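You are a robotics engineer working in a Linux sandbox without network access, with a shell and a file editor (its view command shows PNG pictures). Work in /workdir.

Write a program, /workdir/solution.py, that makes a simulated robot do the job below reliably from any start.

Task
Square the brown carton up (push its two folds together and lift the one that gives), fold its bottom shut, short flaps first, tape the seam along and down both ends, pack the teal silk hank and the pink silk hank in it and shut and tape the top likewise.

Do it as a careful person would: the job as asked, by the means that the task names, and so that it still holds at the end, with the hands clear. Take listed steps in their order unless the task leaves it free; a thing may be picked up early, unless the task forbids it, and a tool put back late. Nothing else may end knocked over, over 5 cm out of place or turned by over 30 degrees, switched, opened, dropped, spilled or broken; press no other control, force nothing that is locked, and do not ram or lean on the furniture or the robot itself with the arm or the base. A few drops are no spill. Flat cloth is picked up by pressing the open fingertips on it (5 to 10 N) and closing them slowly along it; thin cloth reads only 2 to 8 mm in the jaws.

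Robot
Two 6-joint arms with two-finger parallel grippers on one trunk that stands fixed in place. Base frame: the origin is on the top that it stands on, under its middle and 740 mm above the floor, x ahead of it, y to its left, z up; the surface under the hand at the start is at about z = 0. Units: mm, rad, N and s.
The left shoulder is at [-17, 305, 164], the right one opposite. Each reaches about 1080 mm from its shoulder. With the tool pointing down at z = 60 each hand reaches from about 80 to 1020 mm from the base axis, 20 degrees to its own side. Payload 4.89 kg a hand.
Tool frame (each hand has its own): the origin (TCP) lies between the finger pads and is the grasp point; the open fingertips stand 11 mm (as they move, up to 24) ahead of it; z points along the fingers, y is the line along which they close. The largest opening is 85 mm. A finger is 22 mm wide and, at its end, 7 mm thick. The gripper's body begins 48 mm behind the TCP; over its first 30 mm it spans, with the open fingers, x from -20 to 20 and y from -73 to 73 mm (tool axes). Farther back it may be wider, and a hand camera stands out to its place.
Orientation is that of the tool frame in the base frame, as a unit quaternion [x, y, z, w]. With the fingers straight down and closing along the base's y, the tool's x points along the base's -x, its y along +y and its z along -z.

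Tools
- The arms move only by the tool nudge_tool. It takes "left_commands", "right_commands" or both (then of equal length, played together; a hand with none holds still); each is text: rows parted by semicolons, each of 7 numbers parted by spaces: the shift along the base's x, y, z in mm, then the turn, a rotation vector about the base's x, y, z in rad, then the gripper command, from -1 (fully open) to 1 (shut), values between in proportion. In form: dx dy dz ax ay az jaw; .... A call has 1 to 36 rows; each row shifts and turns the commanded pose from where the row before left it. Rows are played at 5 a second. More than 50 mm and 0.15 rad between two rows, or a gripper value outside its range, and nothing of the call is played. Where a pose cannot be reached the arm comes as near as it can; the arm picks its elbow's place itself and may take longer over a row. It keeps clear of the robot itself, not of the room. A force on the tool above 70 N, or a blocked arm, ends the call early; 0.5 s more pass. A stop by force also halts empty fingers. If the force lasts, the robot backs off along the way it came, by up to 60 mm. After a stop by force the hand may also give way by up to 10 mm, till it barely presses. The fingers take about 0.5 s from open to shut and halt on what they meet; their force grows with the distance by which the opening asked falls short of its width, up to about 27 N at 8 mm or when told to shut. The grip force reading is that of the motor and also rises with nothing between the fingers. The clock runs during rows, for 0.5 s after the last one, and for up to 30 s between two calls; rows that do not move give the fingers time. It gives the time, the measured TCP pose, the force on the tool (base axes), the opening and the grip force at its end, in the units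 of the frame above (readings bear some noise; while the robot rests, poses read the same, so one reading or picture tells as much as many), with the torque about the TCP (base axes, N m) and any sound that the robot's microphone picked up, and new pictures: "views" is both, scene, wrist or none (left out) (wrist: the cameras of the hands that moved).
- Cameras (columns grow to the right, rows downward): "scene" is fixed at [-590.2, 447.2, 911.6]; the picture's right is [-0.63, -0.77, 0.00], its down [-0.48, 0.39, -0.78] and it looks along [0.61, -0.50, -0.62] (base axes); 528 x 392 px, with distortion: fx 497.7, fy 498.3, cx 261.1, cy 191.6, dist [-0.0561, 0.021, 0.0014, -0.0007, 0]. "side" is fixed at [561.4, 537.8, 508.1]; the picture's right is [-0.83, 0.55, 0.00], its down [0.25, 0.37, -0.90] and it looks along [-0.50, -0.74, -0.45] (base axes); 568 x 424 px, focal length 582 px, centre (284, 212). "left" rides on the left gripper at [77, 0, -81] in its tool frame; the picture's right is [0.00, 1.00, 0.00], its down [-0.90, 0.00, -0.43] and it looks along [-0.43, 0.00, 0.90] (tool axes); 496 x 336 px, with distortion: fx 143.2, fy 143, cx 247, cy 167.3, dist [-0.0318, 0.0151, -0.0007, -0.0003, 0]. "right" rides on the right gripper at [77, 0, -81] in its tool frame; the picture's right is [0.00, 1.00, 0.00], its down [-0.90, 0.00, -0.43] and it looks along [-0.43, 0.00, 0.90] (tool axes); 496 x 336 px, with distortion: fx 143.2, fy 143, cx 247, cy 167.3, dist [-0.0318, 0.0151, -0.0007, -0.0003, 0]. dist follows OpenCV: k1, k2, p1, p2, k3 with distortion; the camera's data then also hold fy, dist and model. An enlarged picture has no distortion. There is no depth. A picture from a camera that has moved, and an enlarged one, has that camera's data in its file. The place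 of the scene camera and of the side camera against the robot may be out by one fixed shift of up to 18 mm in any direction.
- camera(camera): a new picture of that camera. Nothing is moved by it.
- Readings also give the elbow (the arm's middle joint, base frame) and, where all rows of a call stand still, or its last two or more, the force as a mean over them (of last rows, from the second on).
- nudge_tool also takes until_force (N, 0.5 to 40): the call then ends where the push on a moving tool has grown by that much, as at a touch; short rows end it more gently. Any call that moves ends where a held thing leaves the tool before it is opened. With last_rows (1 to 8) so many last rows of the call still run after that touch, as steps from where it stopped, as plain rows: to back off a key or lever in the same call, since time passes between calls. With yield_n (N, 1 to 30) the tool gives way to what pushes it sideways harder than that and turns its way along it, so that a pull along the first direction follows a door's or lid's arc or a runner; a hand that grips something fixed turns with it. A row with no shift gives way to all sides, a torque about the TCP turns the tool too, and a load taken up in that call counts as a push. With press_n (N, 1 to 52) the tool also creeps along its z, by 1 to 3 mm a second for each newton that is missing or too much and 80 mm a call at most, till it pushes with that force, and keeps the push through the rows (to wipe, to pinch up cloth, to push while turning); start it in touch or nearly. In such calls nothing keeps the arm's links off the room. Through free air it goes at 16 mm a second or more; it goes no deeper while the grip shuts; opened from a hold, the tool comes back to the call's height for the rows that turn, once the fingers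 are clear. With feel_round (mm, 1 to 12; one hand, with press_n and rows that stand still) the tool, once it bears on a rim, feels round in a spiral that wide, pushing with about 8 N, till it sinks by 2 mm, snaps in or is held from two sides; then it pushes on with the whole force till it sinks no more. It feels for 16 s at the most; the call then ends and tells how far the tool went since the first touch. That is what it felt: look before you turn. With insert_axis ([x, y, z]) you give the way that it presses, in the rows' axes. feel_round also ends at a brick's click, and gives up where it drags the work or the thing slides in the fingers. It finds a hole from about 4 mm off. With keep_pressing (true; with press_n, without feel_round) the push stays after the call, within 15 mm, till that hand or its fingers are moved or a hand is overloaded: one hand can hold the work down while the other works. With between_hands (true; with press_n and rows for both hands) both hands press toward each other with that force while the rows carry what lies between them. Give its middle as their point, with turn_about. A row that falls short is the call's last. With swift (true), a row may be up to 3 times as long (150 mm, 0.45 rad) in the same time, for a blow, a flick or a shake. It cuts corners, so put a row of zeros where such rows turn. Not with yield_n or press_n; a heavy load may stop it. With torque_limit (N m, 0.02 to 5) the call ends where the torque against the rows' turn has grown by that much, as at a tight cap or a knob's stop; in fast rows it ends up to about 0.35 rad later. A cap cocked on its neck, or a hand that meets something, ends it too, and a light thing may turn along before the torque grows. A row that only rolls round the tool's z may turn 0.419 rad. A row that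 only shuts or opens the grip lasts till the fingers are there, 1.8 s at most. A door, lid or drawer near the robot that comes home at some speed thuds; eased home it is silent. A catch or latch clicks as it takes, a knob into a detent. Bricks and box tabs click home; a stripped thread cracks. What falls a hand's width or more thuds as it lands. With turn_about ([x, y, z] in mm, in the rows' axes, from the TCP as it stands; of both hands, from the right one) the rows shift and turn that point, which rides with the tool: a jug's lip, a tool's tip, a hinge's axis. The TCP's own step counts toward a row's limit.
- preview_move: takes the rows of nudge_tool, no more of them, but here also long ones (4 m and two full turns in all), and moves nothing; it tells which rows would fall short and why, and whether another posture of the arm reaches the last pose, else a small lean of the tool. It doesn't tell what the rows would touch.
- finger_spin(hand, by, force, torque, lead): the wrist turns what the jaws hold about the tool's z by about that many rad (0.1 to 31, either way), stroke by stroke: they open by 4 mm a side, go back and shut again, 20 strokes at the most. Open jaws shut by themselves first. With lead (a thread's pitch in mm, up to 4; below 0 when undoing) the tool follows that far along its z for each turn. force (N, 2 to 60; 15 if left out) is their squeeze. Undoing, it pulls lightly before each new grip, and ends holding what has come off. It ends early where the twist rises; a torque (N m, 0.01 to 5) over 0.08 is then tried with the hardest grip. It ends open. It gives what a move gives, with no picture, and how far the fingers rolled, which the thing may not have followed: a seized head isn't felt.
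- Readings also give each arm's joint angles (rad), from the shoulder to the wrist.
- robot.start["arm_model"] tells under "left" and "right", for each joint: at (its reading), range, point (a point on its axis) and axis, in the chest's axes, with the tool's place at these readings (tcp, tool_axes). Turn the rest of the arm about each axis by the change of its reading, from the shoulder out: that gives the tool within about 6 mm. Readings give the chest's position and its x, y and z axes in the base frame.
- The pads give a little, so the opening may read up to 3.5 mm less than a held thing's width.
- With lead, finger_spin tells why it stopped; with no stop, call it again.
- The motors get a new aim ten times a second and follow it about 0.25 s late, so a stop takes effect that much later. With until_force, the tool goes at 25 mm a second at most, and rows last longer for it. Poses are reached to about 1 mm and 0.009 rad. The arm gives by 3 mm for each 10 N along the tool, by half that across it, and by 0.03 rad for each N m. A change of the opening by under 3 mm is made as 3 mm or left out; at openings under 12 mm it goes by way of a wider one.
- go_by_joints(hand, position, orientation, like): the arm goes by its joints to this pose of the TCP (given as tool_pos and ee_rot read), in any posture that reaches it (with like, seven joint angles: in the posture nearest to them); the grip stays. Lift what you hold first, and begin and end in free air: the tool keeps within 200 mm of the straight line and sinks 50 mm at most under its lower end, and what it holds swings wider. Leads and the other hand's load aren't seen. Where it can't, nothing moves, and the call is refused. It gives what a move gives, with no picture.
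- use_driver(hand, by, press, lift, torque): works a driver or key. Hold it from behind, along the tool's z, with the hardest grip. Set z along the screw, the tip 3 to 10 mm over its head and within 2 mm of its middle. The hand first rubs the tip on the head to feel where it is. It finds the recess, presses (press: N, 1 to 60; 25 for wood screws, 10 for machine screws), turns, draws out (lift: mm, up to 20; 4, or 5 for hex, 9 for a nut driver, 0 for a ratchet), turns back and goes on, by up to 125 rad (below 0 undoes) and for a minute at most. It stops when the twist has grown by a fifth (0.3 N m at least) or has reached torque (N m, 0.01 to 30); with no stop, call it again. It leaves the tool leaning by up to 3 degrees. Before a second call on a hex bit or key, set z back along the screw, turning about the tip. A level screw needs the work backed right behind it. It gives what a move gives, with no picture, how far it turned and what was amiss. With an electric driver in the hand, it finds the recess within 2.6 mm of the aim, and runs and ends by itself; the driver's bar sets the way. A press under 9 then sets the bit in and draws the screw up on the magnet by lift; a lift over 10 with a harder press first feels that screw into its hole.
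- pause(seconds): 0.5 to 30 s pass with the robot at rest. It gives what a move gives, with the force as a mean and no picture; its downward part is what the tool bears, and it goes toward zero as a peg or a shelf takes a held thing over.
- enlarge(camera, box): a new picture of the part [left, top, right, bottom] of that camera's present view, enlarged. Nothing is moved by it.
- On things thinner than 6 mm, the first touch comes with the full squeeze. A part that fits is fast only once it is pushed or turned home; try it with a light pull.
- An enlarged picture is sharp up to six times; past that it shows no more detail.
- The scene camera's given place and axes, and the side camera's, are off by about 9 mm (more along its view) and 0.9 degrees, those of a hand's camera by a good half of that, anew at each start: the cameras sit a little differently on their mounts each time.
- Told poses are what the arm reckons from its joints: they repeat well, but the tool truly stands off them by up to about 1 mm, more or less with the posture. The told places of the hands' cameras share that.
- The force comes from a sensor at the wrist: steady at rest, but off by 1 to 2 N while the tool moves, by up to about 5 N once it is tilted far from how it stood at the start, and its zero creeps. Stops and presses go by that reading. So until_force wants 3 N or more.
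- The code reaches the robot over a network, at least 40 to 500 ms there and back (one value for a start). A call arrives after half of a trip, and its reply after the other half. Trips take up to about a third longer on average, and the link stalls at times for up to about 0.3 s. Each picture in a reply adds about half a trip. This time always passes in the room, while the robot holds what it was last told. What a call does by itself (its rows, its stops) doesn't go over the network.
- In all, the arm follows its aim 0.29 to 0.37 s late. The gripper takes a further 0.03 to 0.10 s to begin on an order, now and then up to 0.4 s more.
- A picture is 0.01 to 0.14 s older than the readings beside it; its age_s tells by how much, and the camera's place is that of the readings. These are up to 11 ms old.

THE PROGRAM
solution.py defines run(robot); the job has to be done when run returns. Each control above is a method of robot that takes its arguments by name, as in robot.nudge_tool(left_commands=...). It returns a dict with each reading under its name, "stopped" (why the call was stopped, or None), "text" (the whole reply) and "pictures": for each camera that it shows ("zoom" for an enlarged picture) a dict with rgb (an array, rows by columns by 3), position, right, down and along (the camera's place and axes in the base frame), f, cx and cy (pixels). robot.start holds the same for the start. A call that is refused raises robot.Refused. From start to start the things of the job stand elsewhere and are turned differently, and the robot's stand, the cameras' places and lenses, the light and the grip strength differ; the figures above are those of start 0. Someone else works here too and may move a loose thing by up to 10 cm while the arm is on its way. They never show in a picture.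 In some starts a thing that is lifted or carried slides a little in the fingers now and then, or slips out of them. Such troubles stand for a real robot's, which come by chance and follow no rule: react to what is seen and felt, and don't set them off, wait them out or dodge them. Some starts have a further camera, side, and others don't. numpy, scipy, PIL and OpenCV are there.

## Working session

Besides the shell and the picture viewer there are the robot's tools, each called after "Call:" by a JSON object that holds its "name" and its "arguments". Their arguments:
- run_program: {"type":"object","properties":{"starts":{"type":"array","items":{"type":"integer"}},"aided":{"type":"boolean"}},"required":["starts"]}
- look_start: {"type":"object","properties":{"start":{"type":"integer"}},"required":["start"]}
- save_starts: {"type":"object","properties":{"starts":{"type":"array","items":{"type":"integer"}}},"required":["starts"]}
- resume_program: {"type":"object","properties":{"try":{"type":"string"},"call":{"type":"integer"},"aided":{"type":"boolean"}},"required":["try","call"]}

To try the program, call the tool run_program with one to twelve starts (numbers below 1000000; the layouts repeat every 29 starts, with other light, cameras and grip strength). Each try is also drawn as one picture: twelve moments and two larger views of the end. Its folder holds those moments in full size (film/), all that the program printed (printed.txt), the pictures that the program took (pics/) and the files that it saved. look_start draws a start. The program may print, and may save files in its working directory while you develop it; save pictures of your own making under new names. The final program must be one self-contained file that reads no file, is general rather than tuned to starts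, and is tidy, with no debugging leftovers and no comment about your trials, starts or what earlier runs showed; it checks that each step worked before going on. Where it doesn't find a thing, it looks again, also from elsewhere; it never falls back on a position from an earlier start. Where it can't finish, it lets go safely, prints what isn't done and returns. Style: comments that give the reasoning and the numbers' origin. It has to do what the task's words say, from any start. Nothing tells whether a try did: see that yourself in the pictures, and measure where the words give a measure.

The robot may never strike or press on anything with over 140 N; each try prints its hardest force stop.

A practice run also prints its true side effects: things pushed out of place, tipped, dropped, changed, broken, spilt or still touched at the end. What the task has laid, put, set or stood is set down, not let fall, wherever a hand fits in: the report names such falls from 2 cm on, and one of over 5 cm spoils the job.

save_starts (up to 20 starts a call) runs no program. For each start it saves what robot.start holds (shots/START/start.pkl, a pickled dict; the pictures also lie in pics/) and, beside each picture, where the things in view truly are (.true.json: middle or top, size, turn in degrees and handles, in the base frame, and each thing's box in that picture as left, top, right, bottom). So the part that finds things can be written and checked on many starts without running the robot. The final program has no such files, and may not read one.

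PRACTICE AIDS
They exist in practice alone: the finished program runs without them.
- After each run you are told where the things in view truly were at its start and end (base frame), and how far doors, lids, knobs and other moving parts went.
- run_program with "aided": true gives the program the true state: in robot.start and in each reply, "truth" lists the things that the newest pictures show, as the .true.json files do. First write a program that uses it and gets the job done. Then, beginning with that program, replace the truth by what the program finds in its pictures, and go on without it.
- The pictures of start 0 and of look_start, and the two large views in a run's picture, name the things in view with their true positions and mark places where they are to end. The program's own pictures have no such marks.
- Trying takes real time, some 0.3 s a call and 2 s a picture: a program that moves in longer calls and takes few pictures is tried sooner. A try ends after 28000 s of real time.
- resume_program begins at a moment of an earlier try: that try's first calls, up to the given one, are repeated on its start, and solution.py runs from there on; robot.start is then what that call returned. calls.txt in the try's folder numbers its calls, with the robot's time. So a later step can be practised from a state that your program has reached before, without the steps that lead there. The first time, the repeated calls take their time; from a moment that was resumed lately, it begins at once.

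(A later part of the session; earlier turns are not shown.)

Call:
{"name": "resume_program", "arguments": {"try": "061_start2", "call": 164, "aided": true}}

```text
start 2: the program ran to its end; ended at 1058 s after 326 calls; force stops 0; side effects: none; picture: runs/065_start2/film.png
truly, at the start (base frame, mm): brown carton middle [163.0, -174.0, 2.0], turned -84.0 degrees; teal silk hank middle [243.0, 109.0, 27.0], turned -79.0 degrees; brown carton inside top [124.0, -178.0, 79.0], turned -84.0 degrees; pink silk hank middle [159.0, 92.0, 27.0], turned -79.0 degrees; carton leaflet middle [494.0, -242.0, 133.0], turned -99.0 degrees; red tape gun middle [183.0, -546.0, 29.0], turned -2.0 degrees; brown carton back top flap middle [262.0, -314.0, 11.0], turned to 0.0 degrees (shut 90.0, open 0.0); brown carton back wall middle [179.0, -323.0, 11.0], turned to 178.0 degrees (shut 90.0, open 0.0)
truly, at the end (base frame, mm): brown carton middle [495.0, -72.0, 122.0], turned -5.0 degrees; teal silk hank middle [243.0, 110.0, 27.0], turned -78.0 degrees; brown carton inside top [502.0, 5.0, 161.0], turned -5.0 degrees; pink silk hank middle [99.0, 95.0, 26.0], turned -154.0 degrees; brown carton back bottom flap middle [512.0, 42.0, 167.0], turned to 90.4 degrees (shut 90.0, open 0.0); brown carton left bottom flap middle [432.0, 9.0, 163.0], turned to 90.8 degrees (shut 90.0, open 0.0); brown carton back wall middle [516.0, 80.0, 122.0], turned to 92.6 degrees (shut 90.0, open 0.0); red tape gun middle [356.0, -501.0, 49.0], turned -6.0 degrees; blue towel middle [290.0, 366.0, 26.0], its own corners [[234.0, 280.0, 9.0], [267.0, 335.0, 1.0], [325.0, 450.0, 1.0], [230.0, 330.0, 14.0]], 16% lying open; brown carton left wall middle [394.0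, 14.0, 122.0], turned to 87.4 degrees (shut 90.0, open 0.0); carton leaflet middle [626.0, 325.0, 133.0], turned -91.0 degrees; brown carton front bottom flap middle [499.0, -34.0, 167.0], turned to 90.4 degrees (shut 90.0, open 0.0); brown carton right bottom flap middle [579.0, -1.0, 163.0], turned to 91.0 degrees (shut 90.0, open 0.0); brown carton back top flap middle [516.0, 80.0, 38.0], turned to 1.3 degrees (shut 90.0, open 0.0); brown carton left top flap middle [394.0, 14.0, 42.0], turned to 0.3 degrees (shut 90.0, open 0.0)
truly, parts that move: brown carton back top flap turns from 90 (shut) to 0 (open) degrees: 0 at the start, 0 to 1.3 on the way, 1.3 at the end; brown carton back wall turns from 90 (shut) to 0 (open) degrees: 178 at the start, 91 to 178 on the way, 92.6 at the end; brown carton back bottom flap turns from 90 (shut) to 0 (open) degrees: 46.2 at the start, 46.2 to 90.4 on the way, 90.4 at the end; brown carton left bottom flap turns from 90 (shut) to 0 (open) degrees: 87.4 at the start, 87.4 to 90.8 on the way, 90.8 at the end; brown carton left wall turns from 90 (shut) to 0 (open) degrees: 89 at the start, 87.4 to 89 on the way, 87.4 at the end; brown carton right bottom flap turns from 90 (shut) to 0 (open) degrees: 88.3 at the start, 88.3 to 91 on the way, 91 at the end; brown carton front bottom flap turns from 90 (shut) to 0 (open) degrees: 46.1 at the start, 46.1 to 90.4 on the way, 90.4 at the end; brown carton left top flap turns from 90 (shut) to 0 (open) degrees: 0.3 at the start, 0.3 to 0.3 on the way, 0.3 at the end
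```

```bash
cd /workdir/src; W=150 ./show | grep -v 'look#[0-9]*  FALLEN.*err\[\(-\?[0-7]\.., \)*-\?[0-7]\..\]' | grep -v "tape:....  \['heard: thud'\]"
```

```text
== runs/065_start2
4#164
-- 1 row 62 # 171
  TROUBLE#178 Dropped('the right hand lost what it held') [('seal', 1516), ('tape', 1561)]
   true [ 557. -254.  -62.   29.    0.    0.]
   style 386.68667512889874 (0, 0, 0, 0, 1) (-70, 0, 0)
   true [ 521. -492.  -70.   29.   -0.   -0.]
-- 2 row 7 # 247
  DROP at [ 578. -185.  262.]
   true [ 525. -232.  -28.   29.   -0.   -0.]
   style 386.0216283837002 (0, 0, 0, 0, 1) (-70, 0, 0)
   true [ 521. -493.  -70.   29.   -0.   -0.]
-- 3 row 68 # 340
  DROP at [205.   2. 318.]
   true [ 254. -104.    2.   29.   -4. -179.]
   style 383.83927732046834 (2, 0, 18, 38, 1) (10, 25, -60)
  TROUBLE#377 Trouble('the fingers met something on their way to the gun') [('seal', 1512), ('pick_gun_up', 1664)]
   true [ 254. -104.    2.   29.   -4. -179.]
   true [ 254. -104.    2.   29.   -4. -179.]
   style 353.0966349555208 (2, 0, 18, 38, 1) (10, 25, -60)
    >>#404 seal:1512/pick_gun_up:1669  ['the right upper arm leant on something, up to 22 N']
   true [ 393. -505.   -6.   53.  -21.  -90.]
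   style 250 (0, 0, 18, 0, 1) (-70, 0, 0)
    >>#432 seal:1512/pick_gun_up:1662  ["right hand out of reach, approached as far as the arm can: row 1 (row 1: the arm would meet the robot's body;
    >>#433 seal:1512/pick_gun_up:1663  ["right hand out of reach, approached as far as the arm can: row 1 (row 1: the arm would meet the robot's body;
   true [ 393. -505.   -6.   53.  -21.  -90.]
   true [ 393. -505.   -6.   53.  -21.  -90.]
   style 250 (0, 0, 18, 0, 1) (-70, 0, 0)
    >>#457 seal:1512/pick_gun_up:1662  ["right hand out of reach, approached as far as the arm can: row 2 (row 2: the arm would meet the robot's body;
    >>#458 seal:1512/pick_gun_up:1663  ["right hand out of reach, approached as far as the arm can: row 1 (row 1: the arm would meet the robot's body;
   true [ 393. -505.   -6.   53.  -21.  -90.]
   true [ 393. -505.   -6.   53.  -21.  -90.]
   style 250 (0, 0, 18, 0, 1) (-70, 0, 0)
    >>#482 seal:1512/pick_gun_up:1662  ["right hand out of reach, approached as far as the arm can: row 2 (row 2: the arm would meet the robot's body;
    >>#483 seal:1512/pick_gun_up:1663  ["right hand out of reach, approached as far as the arm can: row 1 (row 1: the arm would meet the robot's body;
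Could not tape the bottom: row 1 steps farther than a row can; nothing moved. Not done: tape the bottom, turn the carton over, pack the teal hank, pac
END 486 1058s lw=87
08:05:53
```

```bash
cd /workdir/src && ls -la && wc -l p?_*.py && cat p1_base.py
```

```text
total 172
drwxr-xr-x  2 agent agent  4096 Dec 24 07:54 .
drwxr-xr-x 10 agent agent  4096 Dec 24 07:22 ..
-rw-r--r--  1 agent agent  5297 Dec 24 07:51 dev.py
-rw-r--r--  1 agent agent  4676 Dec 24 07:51 dev2.py
-rwxr-xr-x  1 agent agent   117 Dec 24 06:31 dr
-rwxr-xr-x  1 agent agent   224 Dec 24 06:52 drall
-rw-r--r--  1 agent agent  1858 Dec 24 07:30 drop.py
-rw-r--r--  1 agent agent  1897 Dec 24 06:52 dry.py
-rw-r--r--  1 agent agent  1941 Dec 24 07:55 e.py
-rw-r--r--  1 agent agent   361 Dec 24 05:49 ed.py
-rw-r--r--  1 agent agent   422 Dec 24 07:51 fg.py
-rwxr-xr-x  1 agent agent   254 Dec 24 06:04 mk
-rw-r--r--  1 agent agent  3124 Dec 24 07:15 off.py
-rw-r--r--  1 agent agent   340 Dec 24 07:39 offs.py
-rw-r--r--  1 agent agent 15084 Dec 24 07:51 p1_base.py
-rw-r--r--  1 agent agent  5114 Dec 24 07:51 p2_cam.py
-rw-r--r--  1 agent agent 21767 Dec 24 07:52 p3_see.py
-rw-r--r--  1 agent agent 11575 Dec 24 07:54 p4_cell.py
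-rw-r--r--  1 agent agent 33029 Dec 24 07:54 p5_job.py
-rw-r--r--  1 agent agent  1257 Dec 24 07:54 plan.py
-rw-r--r--  1 agent agent  1112 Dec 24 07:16 replay.py
-rwxr-xr-x  1 agent agent   247 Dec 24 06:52 show
  373 p1_base.py
  102 p2_cam.py
  435 p3_see.py
  215 p4_cell.py
  627 p5_job.py
 1752 total
"""Makes up a flat carton, tapes its bottom, packs two silk hanks and tapes the top.

Units are mm, N and degrees, in the robot's base frame. Sizes of things were measured on the
things themselves; where they lie is always taken from the hand cameras.
"""
import re
from collections import namedtuple
from contextlib import contextmanager, suppress
from itertools import product

import cv2
import numpy as np
from scipy.ndimage import map_coordinates
from scipy.optimize import least_squares, minimize
from scipy.spatial import ConvexHull
from scipy.spatial.transform import Rotation

# ----------------------------------------------------------------------------------------------
# Geometry
# ----------------------------------------------------------------------------------------------

X, Y, Z = np.eye(3)
HANDS = ("left", "right")


class Trouble(Exception):
    """A step did not work."""


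class Dropped(Trouble):
    """What a hand carried has slipped out of it."""


class Pose(namedtuple("Pose", "p R w")):
    """A hand's TCP, its axes (as columns) and its opening."""

    def by(self, shift):
        return Pose(self.p + shift, self.R, self.w)

    def at_height(self, z):
        return Pose(level(self.p) + z * Z, self.R, self.w)

    def open(self, w):
        return Pose(self.p, self.R, w)


class Place(namedtuple("Place", "c yaw")):
    """A spot on the table and a heading."""

    @property
    def axes(self):
        return heading(self.yaw)

    def toward(self, other, k):
        return Place(self.c + k * (other.c - self.c), self.yaw + k * wrap(other.yaw - self.yaw))

    def near(self, other, distance, degrees):
        return norm(self.c - other.c) < distance and abs(wrap(self.yaw - other.yaw)) < degrees


def vec(*values):
    return np.array(values, float)


def norm(v):
    return float(np.linalg.norm(v))


def unit(v):
    return np.asarray(v, float) / norm(v)


def level(p):
    """The point of the table under p."""
    return vec(p[0], p[1], 0)


def sin(degrees):
    return np.sin(np.radians(degrees))


def cos(degrees):
    return np.cos(np.radians(degrees))


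def wrap(degrees, period=360):
    return (degrees + period / 2) % period - period / 2


def turn(axis, degrees):
    return Rotation.from_rotvec(unit(axis) * np.radians(degrees)).as_matrix()


def turn_between(before, after):
    """The rotation vector (rad) that takes one set of axes to the other."""
    return Rotation.from_matrix(after @ before.T).as_rotvec()


def heading(yaw):
    """The level direction at this yaw, and the one to its left."""
    return vec(cos(yaw), sin(yaw), 0), vec(-sin(yaw), cos(yaw), 0)


def yaw_of(v):
    return float(np.degrees(np.arctan2(v[1], v[0])))


def frame(z, x):
    """Tool axes with the fingers along z and the camera's side as near to x as can be."""
    z = unit(z)
    x = unit(x - (x @ z) * z)
    return np.column_stack([x, np.cross(z, x), z])


def leaning(toward, degrees, camera_side):
    """Tool axes with the fingers pointing down and by so many degrees toward a level direction."""
    return frame(-Z * cos(degrees) + toward * sin(degrees), camera_side)


def tip_length(w):
    """How far the fingertips stand ahead of the TCP: 23 shut, 10 open, on a circle's arc between."""
    return 10 + 13 * np.sqrt(max(0.0, 1 - (w / 88) ** 2))


def tip_drop(R, w):
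    """How far the lowest corner of the fingertips (22 x 7 each) lies under the TCP."""
    return max(-(R @ vec(x, y, tip_length(w) + 1))[2] for x in (-11, 11) for y in (-w / 2 - 7, w / 2 + 7))


# ----------------------------------------------------------------------------------------------
# The arms
# ----------------------------------------------------------------------------------------------

# Link lengths, joint ranges and the right arm's foot are those of robot.start["arm_model"];
# the left arm is its mirror image.
FOOT = vec(60, -420, 164)
MIRROR = np.diag([1.0, -1.0, 1.0])
JOINT_MIN = vec(-2.967, -1.658, 0.035, -1.152, -2.967, -3.054)
JOINT_MAX = vec(2.967, 1.955, 2.862, 4.765, 2.967, 3.054)
FLANGE = np.array([[-1.0, 0, 0], [0, 0, 1], [0, 1, 0]])


def about(axis, angle):
    """A turn by angle (rad) about the x, y or z axis (0, 1, 2)."""
    i, j = (axis + 1) % 3, (axis + 2) % 3
    R = np.eye(3)
    R[i, i] = R[j, j] = np.cos(angle)
    R[j, i], R[i, j] = np.sin(angle), -np.sin(angle)
    return R


def forward(hand, q):
    """The corners of an arm's skeleton from its foot to the TCP, and the tool's axes."""
    swing = about(2, q[0])
    upper = swing @ about(1, q[1])
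    fore = upper @ about(1, q[2])
    wrist = fore @ about(1, -q[3])
    R = wrist @ about(0, -q[4]) @ about(1, q[5]) @ FLANGE
    side = swing[:, 1]
    points = np.cumsum([FOOT, 138 * side, 425 * upper[:, 2], -131 * side, 392 * fore[:, 2], 127 * side,
                        100 * wrist[:, 0], 242 * R[:, 2]], axis=0)
    return (points @ MIRROR, MIRROR @ R @ MIRROR) if hand == "left" else (points, R)


def inverse(hand, pose):
    """The joint angles for a pose in the posture that the arms start in, or None if there are none."""
    p, R = (MIRROR @ pose.p, MIRROR @ pose.R @ MIRROR) if hand == "left" else pose[:2]
    wrist = p - 242 * R[:, 2] - FOOT
    out = np.hypot(wrist[0], wrist[1])
    if out < 135:
        return None
    q1 = wrap(np.arctan2(wrist[1], wrist[0]) - np.arcsin(134 / out), 2 * np.pi)
    rest = about(2, -q1) @ R @ FLANGE.T
    pitch = np.arctan2(-rest[0, 1], -rest[2, 1])
    reach = about(2, -q1) @ wrist - 100 * about(1, pitch)[:, 0]
    bend = (reach[0] ** 2 + reach[2] ** 2 - 425 ** 2 - 392 ** 2) / (2 * 425 * 392)
    if abs(bend) > 1:
        return None
    q3 = np.arccos(bend)
    q2 = np.arctan2(reach[0], reach[2]) - np.arctan2(392 * np.sin(q3), 425 + 392 * bend)
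    q = vec(q1, q2, q3, (q2 + q3 - pitch + 1.33) % (2 * np.pi) - 1.33,
            np.arccos(np.clip(rest[1, 1], -1, 1)), np.arctan2(-rest[1, 0], rest[1, 2]))
    return q if joint_room(q) > 0.02 else None


def joint_room(q):
    return min((q - JOINT_MIN).min(), (JOINT_MAX - q).min())


def arm_rods(hand, q, w):
    """The arm as rods with round ends, rows of (end, end, radius): foot, shoulder, upper arm,
    elbow, forearm, three for the wrist and gripper, the camera, and two for each finger."""
    (foot, shoulder, elbow, fore, w0, w1, w2, tcp), R = forward(hand, q)
    side, x, y, z = unit(shoulder - foot), *R.T
    rods = [(foot - 130 * Z, foot + 30 * Z, 66), (foot, shoulder + 20 * side, 62), (shoulder, elbow, 50),
            (elbow + 20 * side, fore, 60), (fore, w0, 42), (w0 - 15 * side, w1, 42),
            (w1 - 20 * unit(w2 - w1), w2, 42), (w2 - 20 * z, tcp - 105 * z, 40),
            (tcp + 40 * x - 105 * z, tcp + 85 * x - 97 * z, 22)]
    for s in (-y, y):
        rods += [(tcp + s * (w / 2 + 12) - 32 * z, tcp + 45 * s - 70 * z, 19),
                 (tcp + s * (w / 2 + 4) + (tip_length(w) - 8) * z, tcp + s * (w / 2 + 6) - 20 * z, 9)]
    return np.array([np.r_[a, b, r] for a, b, r in rods])


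def rod_points(rods, count=21):
    along = np.linspace(0, 1, count)[None, :, None]
    points = rods[:, None, :3] * (1 - along) + rods[:, None, 3:6] * along
    return points.reshape(-1, 3), np.repeat(rods[:, 6], count)


def rod_gap(rods, others):
    """The least distance between two sets of rods."""
    points, radii = rod_points(rods)
    span = others[:, 3:6] - others[:, :3]
    offset = points[:, None] - others[:, :3]
    along = np.clip((offset * span).sum(2) / ((span * span).sum(1) + 1e-9), 0, 1)
    return (np.linalg.norm(offset - along[..., None] * span, axis=2) - others[:, 6] - radii[:, None]).min()


def solid_gap(rods, solids):
    """The least distance between rods and convex solids, given by their faces; near an edge it errs on the safe side."""
    points, radii = rod_points(rods)
    return min((((points @ faces[:, :3].T + faces[:, 3]).max(1) - radii).min() for faces in solids), default=np.inf)


# The fixed surroundings: the table's edges, the wall behind it, the post between the arms and the window sill.
TABLE_MIN, TABLE_MAX = vec(-60, -900), vec(740, 510)
FIXTURES = np.array([[0, 0, 0, 0, 0, 1200, 35.0], [715, -520, 25, 715, -900, 25, 32]])


def wall_gap(rods):
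    return (TABLE_MAX[0] + 2 - rods[:, [0, 3]].max(1) - rods[:, 6]).min()


def room(hand, pose, obstacles=FIXTURES):
    """How much room (mm) an arm has in this pose: to the wall, the table, itself and the given
    rods. Nearness to a joint's end or to the stretched wrist counts as lack of room too."""
    q = inverse(hand, pose)
    if q is None:
        return -1000.0
    rods = arm_rods(hand, q, pose.w)
    return min(230 * joint_room(q), 170 * (q[4] - 0.26),
               wall_gap(rods), (rods[1:9][:, [2, 5]].min(1) - rods[1:9, 6]).min(),
               rod_gap(rods[5:], rods[:3]), rod_gap(rods[7:], rods[4:5]), rod_gap(rods[2:], obstacles))


FAST = {"step": 48, "swing": 0.145}  # just under what nudge_tool allows in a row


class Arms:
    """Turns waypoints into rows for nudge_tool and keeps track of what the hands were told."""

    def __init__(self, robot):
        self.robot = robot
        self.reading = robot.pause(seconds=0.5)
        self.told = {hand: self.pose(hand) for hand in HANDS}
        self.rows = []
        self.least_opening = {}  # for a hand that carries something: below this, it is gone

    def pose(self, hand):
        return Pose(np.array(self.reading[hand + "_tool_pos"], float),
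                    Rotation.from_quat(self.reading[hand + "_ee_rot"]).as_matrix(),
                    min(85.0, self.reading[hand + "_gripper_width"]))

    def force(self, hand):
        return np.array(self.reading[hand + "_wrist_force"], float)

    def rods(self, hand):
        q = np.delete(self.reading[hand + "_joint angles"], 2)  # the third reading is a dummy
        return arm_rods(hand, q, self.pose(hand).w)

    def queue(self, left=None, right=None, step=30.0, swing=0.12, rest=0, between=None):
        """Plans a way through the waypoints, both hands in step, by at most step (mm) and swing (rad)
        a row, and a rest of so many rows. It is played with the next move, since every call costs time."""
        between = between or self.straight
        ways = {hand: [way] if isinstance(way, Pose) else list(way)
                for hand, way in zip(HANDS, (left, right)) if way is not None}
        last = dict(self.told)
        for row in self.rows:
            last.update(row)
        for k in range(max(map(len, ways.values()))):
            goal = {hand: way[min(k, len(way) - 1)] for hand, way in ways.items()}
            count = 1
            while True:
                part = [{hand: between(hand, last[hand], goal[hand], i / count) for hand in ways}
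                        for i in range(count + 1)]
                excess = max(max(norm(b[hand].p - a[hand].p) / step, norm(turn_between(a[hand].R, b[hand].R)) / swing)
                             for a, b in zip(part, part[1:]) for hand in ways)
                if excess < 1.001:
                    break
                count = max(count + 1, int(count * excess))
            self.rows, last = self.rows + part[1:], goal
        self.rows += [last] * rest

    def move(self, left=None, right=None, step=30.0, swing=0.12, rest=0, **options):
        """Goes straight through the waypoints. Returns False where until_force ended it."""
        self.queue(left, right, step, swing, rest)
        return self.play(**options)

    def travel(self, left=None, right=None):
        """Goes through free air by the joints, which never winds the wrist up to its stop."""
        self.queue(left, right, rest=2, between=self.by_joints, **FAST)
        moved = list(self.rows[-1])
        self.play()
        # A stop leaves the robot's aim about 1.5 mm off what it reads; at rest in the air they agree.
        self.adopt(moved)

    @staticmethod
    def straight(hand, a, b, k):
        R = Rotation.from_rotvec(k * turn_between(a.R, b.R)).as_matrix() @ a.R
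        return Pose(a.p + k * (b.p - a.p), R, a.w + k * (b.w - a.w))

    @staticmethod
    def by_joints(hand, a, b, k):
        qa, qb = inverse(hand, a), inverse(hand, b)
        if qa is None or qb is None:
            raise Trouble(f"the {hand} hand cannot reach {np.round(b.p)}")
        points, R = forward(hand, qa + k * (qb - qa))
        return Pose(points[-1], R, a.w + k * (b.w - a.w))

    def adopt(self, hands):
        """Takes the measured pose as the one from which the next rows count."""
        for hand in hands:
            self.told[hand] = self.pose(hand).open(self.told[hand].w)

    def play(self, **options):
        rows, self.rows = self.rows, []
        self.check_way(rows)
        while rows:
            part, rows, wanted = rows[:36], rows[36:], dict(self.told)
            commands = {hand + "_commands": "; ".join(self.row_text(hand, row.get(hand, self.told[hand])) for row in part)
                        for hand in HANDS if any(hand in row for row in part)}
            self.reading = self.robot.nudge_tool(**commands, **options)
            text, stop = self.reading["text"], self.reading["stopped"]
            self.adopt(hand for hand in HANDS if f"{hand} hand out of reach" in text)
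            touched = bool(stop) and "as was asked" in stop
            if stop:
                self.adopt(part[0] if touched else HANDS)
            self.check_loads()
            if touched:
                return False
            if stop and "held thing left" not in stop:
                raise Trouble(f"the robot stopped: {stop}")
            if stop:
                # Fingers that only pressed on something give this stop as they lift off. It
                # slackens both hands, so both are sent on to where they were meant to be.
                number = re.search(r"row (\d+)", stop)
                played = min(max(int(number.group(1)) - 1, 1), len(part)) if number else len(part)
                for row in part[:played]:
                    wanted.update(row)
                self.queue(**wanted)
                rows, self.rows = self.rows + part[played:] + rows, []
        return True

    def check_way(self, rows):
        """Refuses rows that are out of reach or lead into the wall; the robot only keeps clear of itself."""
        for hand in HANDS:
            limit = min(0, wall_gap(self.rods(hand)) - 3)
            for pose in (row[hand] for row in rows if hand in row):
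                q = inverse(hand, pose)
                if q is None or wall_gap(arm_rods(hand, q, pose.w)) < limit:
                    raise Trouble(f"the {hand} hand cannot reach {np.round(pose.p)}")

    def row_text(self, hand, pose):
        last, self.told[hand] = self.told[hand], pose
        numbers = (*(pose.p - last.p), *turn_between(last.R, pose.R), np.clip(1 - pose.w / 42.5, -1, 1))
        return "%.3f %.3f %.3f %.5f %.5f %.5f %.4f" % numbers

    def check_loads(self):
        for hand, least in list(self.least_opening.items()):
            if self.pose(hand).w < least:
                del self.least_opening[hand]
                raise Dropped(f"the {hand} hand lost what it held")
```

```bash
cd /workdir/src && cat p4_cell.py
```

```text
# ----------------------------------------------------------------------------------------------
# Looking and getting about
# ----------------------------------------------------------------------------------------------

HIGH = 330  # the TCP crosses the table at this height, with the fingertips 40 over the leaflet
REST = {"left": Pose(vec(370, 290, 380), frame(-Z, -X), 85), "right": Pose(vec(500, -380, 380), frame(-Z, -X), 85)}
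ASIDE = Pose(vec(400, 560, 460), frame(-Z, -X), 85)  # the left hand, when the right one needs the whole table


def other(hand):
    return HANDS[hand == "left"]


class Workplace:
    """Knows where the things are, looks for them and brings the hands to them."""

    def __init__(self, robot):
        self.robot = robot
        self.arms = Arms(robot)
        self.mounts = {hand: np.zeros(6) for hand in HANDS}
        self.things = {}
        self.board = []  # the board under the hanks, which has the carton's colour
        self.just_seen = None  # the thing that was measured last, as long as no hand has gone to it
        self.missed_at = None  # where a look from close by last failed to find its thing

    def at(self, name):
        return self.things[name].place

    def expect(self, name, place=None, model=None):
        thing = self.things[name]
        self.things[name] = Thing(place or thing.place, *((model, model.own) if model else thing[1:]))

    # ---- Getting about

    def over(self, left=None, right=None, height=HIGH):
        """Brings hands to poses by way of the given height."""
        arms = self.arms
        goals = {hand: pose for hand, pose in zip(HANDS, (left, right)) if pose}
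        risen, above = ({hand: poses[hand].at_height(max(height, poses[hand].p[2])) for hand in goals}
                        for poses in (arms.told, goals))
        arms.queue(**risen, step=40)
        for hand in goals:
            if min(room(hand, arms.by_joints(hand, risen[hand], above[hand], k)) for k in (0.2, 0.35, 0.5, 0.65, 0.8)) < 0:
                above[hand] = [REST[hand].open(goals[hand].w), above[hand]]
        arms.travel(**above)
        if any(pose.p[2] < height for pose in goals.values()):
            arms.move(**goals, rest=1)

    def obstacles(self, hand):
        return np.vstack([FIXTURES, self.arms.rods(other(hand))])

    def roomiest(self, hand, choices, poses, clutter=(), enough=35):
        """The first of the choices whose poses leave the arm enough room (mm), else the one with most.
        The clutter (convex parts) is light and gives way, so 8 mm of room to it count as enough."""
        obstacles, solids = self.obstacles(hand), [ConvexHull(part).equations for part in clutter]
        most, best = 0, None
        for choice in choices:
            least = enough
            for pose in poses(choice):
                least = min(least, room(hand, pose, obstacles) if pose else 0)
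                if least > most:
                    least = min(least, enough - 8 + solid_gap(arm_rods(hand, inverse(hand, pose), pose.w)[4:], solids))
                if least <= most:
                    break
            else:
                most, best = least, choice
            if most == enough:
                break
        if best is None:
            raise Trouble(f"the {hand} hand has no room to work")
        return best

    def vantage(self, hand, target, eye, obstacles):
        """A roomy pose from which the camera sees the target, as near to eye as may be."""
        now, best = inverse(hand, self.arms.told[hand]), (-np.inf, REST[hand])
        for shift in [0 * X] + [size * heading(yaw)[0] for size in (70, 140, 220, 300) for yaw in range(0, 360, 45)]:
            sight = unit(target - eye - shift)
            for side in range(0, 360, 30):
                R = frame(sight, heading(side)[0])
                pose = Pose(eye + shift - R @ CAMERA_AT, R, 85)
                q = inverse(hand, pose)
                if q is None or pose.p[2] < HIGH - 30:
                    continue
                score = -norm(shift) / 4 - (0 if now is None else 4 * abs(q - now).max())
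                if score > best[0]:
                    line = np.r_[target, eye + shift + 150 * sight, 0][None]
                    clear = rod_gap(line, np.vstack([obstacles, arm_rods(hand, q, 85)[:5]]))
                    score += 3 * min(0, room(hand, pose, obstacles) - 45) + min(0, clear - 60)
                    best = max(best, (score, pose), key=lambda entry: entry[0])
        return best[1]

    def go_and_see(self, hand, target, eye):
        rods = arm_rods(other(hand), inverse(other(hand), REST[other(hand)]), 85)
        self.over(**{**REST, hand: self.vantage(hand, target, eye, np.vstack([FIXTURES, rods]))})

    # ---- Looking

    def view(self, hand, target=None, radius=0):
        """A hand camera's whole picture, or the enlarged part that shows so much round a target."""
        pose = self.arms.pose(hand)
        if target is None:
            picture = self.robot.camera(camera=hand)["pictures"][hand]
        else:
            whole = self.robot.start["pictures"][hand]
            size = vec(*whole["rgb"].shape[1::-1])
            x, y, z = (target - pose.p - pose.R @ CAMERA_AT) @ pose.R @ CAMERA_AXES
            scale = whole["f"] / max(z, 20)
            half = size * min(scale * radius / size[1], 0.5)
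            middle = np.clip(size / 2 + scale * vec(x, y), half, size - half)
            box = [int(v) for v in (*(middle - half), *(middle + half))]
            picture = self.robot.enlarge(camera=hand, box=box)["pictures"]["zoom"]
        view = View(picture, hand, pose)
        view.correct(self.mounts[hand])
        view.hidden = hidden_by(view, np.vstack([self.arms.rods(hand) for hand in HANDS]))
        return view

    def view_of(self, name, hand):
        corners = np.vstack(parts_of(self.things[name]))
        middle = (corners.min(0) + corners.max(0)) / 2
        return self.view(hand, middle, np.linalg.norm(corners - middle, axis=1).max() + 60)

    def sweep(self):
        """Views of the whole table, from six poses a hand that differ in place, roll and lean."""
        views = []
        for spot, side, lean in (((420, -380, 380), 180, 20), ((380, -330, 450), 150, -30), ((350, -420, 370), 90, 0),
                                 ((330, -350, 420), 40, -10), ((330, -330, 400), -105, -10), ((380, -400, 360), 180, -10)):
            side = heading(side)[0]
            right = Pose(vec(*spot), leaning(-side, lean, side), 85)
            self.over(Pose(MIRROR @ right.p - 170 * Y, MIRROR @ right.R @ MIRROR, 85), right, 360)
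            views += [self.view(hand) for hand in HANDS]
        return views

    def two_views(self, name, veer=0):
        """One view from nearly straight above, which shows the whole plan, and a slanting one for the heights."""
        c, top = self.at(name).c, top_of(self.things[name])
        if name == "leaflet":  # where it is parked, only its right end has table behind it
            c = vec(c[0], min(c[1], 200), 0)
        target, height = c + top / 2 * Z, max(430, top + 230)
        eyes = [c + turn(Z, veer) @ eye for eye in (vec(-20, 60, height), vec(-100, -280, 430))]
        if c[0] > 330 and abs(c[1]) < 180:  # in easy reach of both arms
            left = self.vantage("left", target, eyes[0], FIXTURES)
            rods = arm_rods("left", inverse("left", left), 85)
            self.over(left, self.vantage("right", target, eyes[1], np.vstack([FIXTURES, rods])))
            return [self.view_of(name, hand) for hand in HANDS]
        hand, views = HANDS[int(c[1] < -330)], []
        for eye in (c + height * Z, c + turn(Z, veer) @ unit(vec(330, 0, 0) - c) * 250 + 430 * Z):
            self.go_and_see(hand, target, eye)
            views.append(self.view_of(name, hand))
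        return views

    def find(self, name, views, models, anywhere=True):
        """The thing as the views show it, in the shape that fits best, or None."""
        lookalikes, carton = [], self.things.get("carton")
        if name == "carton":
            lookalikes, carton = self.board + parts_of(self.things["leaflet"]) + parts_of(self.things["gun"]), None
        sights = [Sight(view, models[0].colour, lookalikes, carton) for view in views]
        fit, model = max(((locate(sights, model, self.at(name), anywhere), model) for model in models),
                         key=lambda entry: entry[0].merit)
        if fit.share > 0.55 and fit.doubt < 5:
            return Thing(Place(level(fit.numbers), fit.numbers[2]), model, fit.numbers[3:])
        return None

    def look(self, name, *models):
        """Measures a thing that may have any of these shapes. If it is not where it should be, it
        is looked for from another side, and then all over the table."""
        if self.just_seen == name and self.things[name].model in models:
            return self.things[name]
        views = self.two_views(name)
        thing = self.find(name, views, models) or self.find(name, views + self.two_views(name, -60), models)
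        if not thing or not thing.place.near(self.at(name), 70, 181):
            thing = thing or self.find(name, self.sweep(), models)
            if not thing:
                raise Trouble(f"the {name} is nowhere to be seen")
            self.things[name] = thing
            thing = self.find(name, self.two_views(name), models) or thing
        self.things[name], self.just_seen = thing, name
        return thing

    def search(self, name, model):
        """Measures a thing that has fallen. It may have bounced far or lie behind the carton, so
        it is viewed from four sides: first with all that is round it, and then closely."""
        self.just_seen = None
        for radius in (420, 220):
            c = np.clip(self.at(name).c, (150, -650, 0), (620, 300, 0))
            hand, views = HANDS[int(c[1] < -200)], []
            for side in range(45, 405, 90):
                self.go_and_see(hand, self.at(name).c + 60 * Z, c + 140 * heading(side)[0] + 480 * Z)
                views.append(self.view(hand, self.at(name).c + 60 * Z, radius))
            thing = self.find(name, views, [model]) or self.find(name, views + self.sweep(), [model])
            if not thing:
                raise Trouble(f"the {name} is nowhere to be seen")
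            self.things[name] = thing
        return thing

    def approach(self, name, left, right, height, cameras=HANDS, slack=15):
        """Brings the hands close to a thing and makes sure that nobody has moved it meanwhile. A view
        from so near can mislead, so it is overruled once a look from above has contradicted it."""
        self.just_seen, (place, model, own) = None, self.things[name]
        self.over(left, right, height)
        thing = self.find(name, [self.view_of(name, hand) for hand in cameras], [model._replace(own=own)], False)
        if not (thing and thing.place.near(place, slack, 6)) and not (self.missed_at and self.missed_at.near(place, 5, 3)):
            self.missed_at = place
            raise Trouble(f"the {name} has moved")

    def press_down(self, hand, pose, more):
        """Lowers the fingertips until they touch, about at pose, and then by more (2 to 3 N a mm).
        Returns the height that keeps this push."""
        arms = self.arms
        arms.move(**{hand: pose.by(9 * Z)}, step=20)
        if arms.move(**{hand: pose.by(-12 * Z)}, step=2, until_force=5):
            raise Trouble("the fingers met nothing")
        arms.move(**{hand: pose.at_height(arms.told[hand].p[2] - more)}, rest=1)
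        return arms.told[hand].p[2]
```

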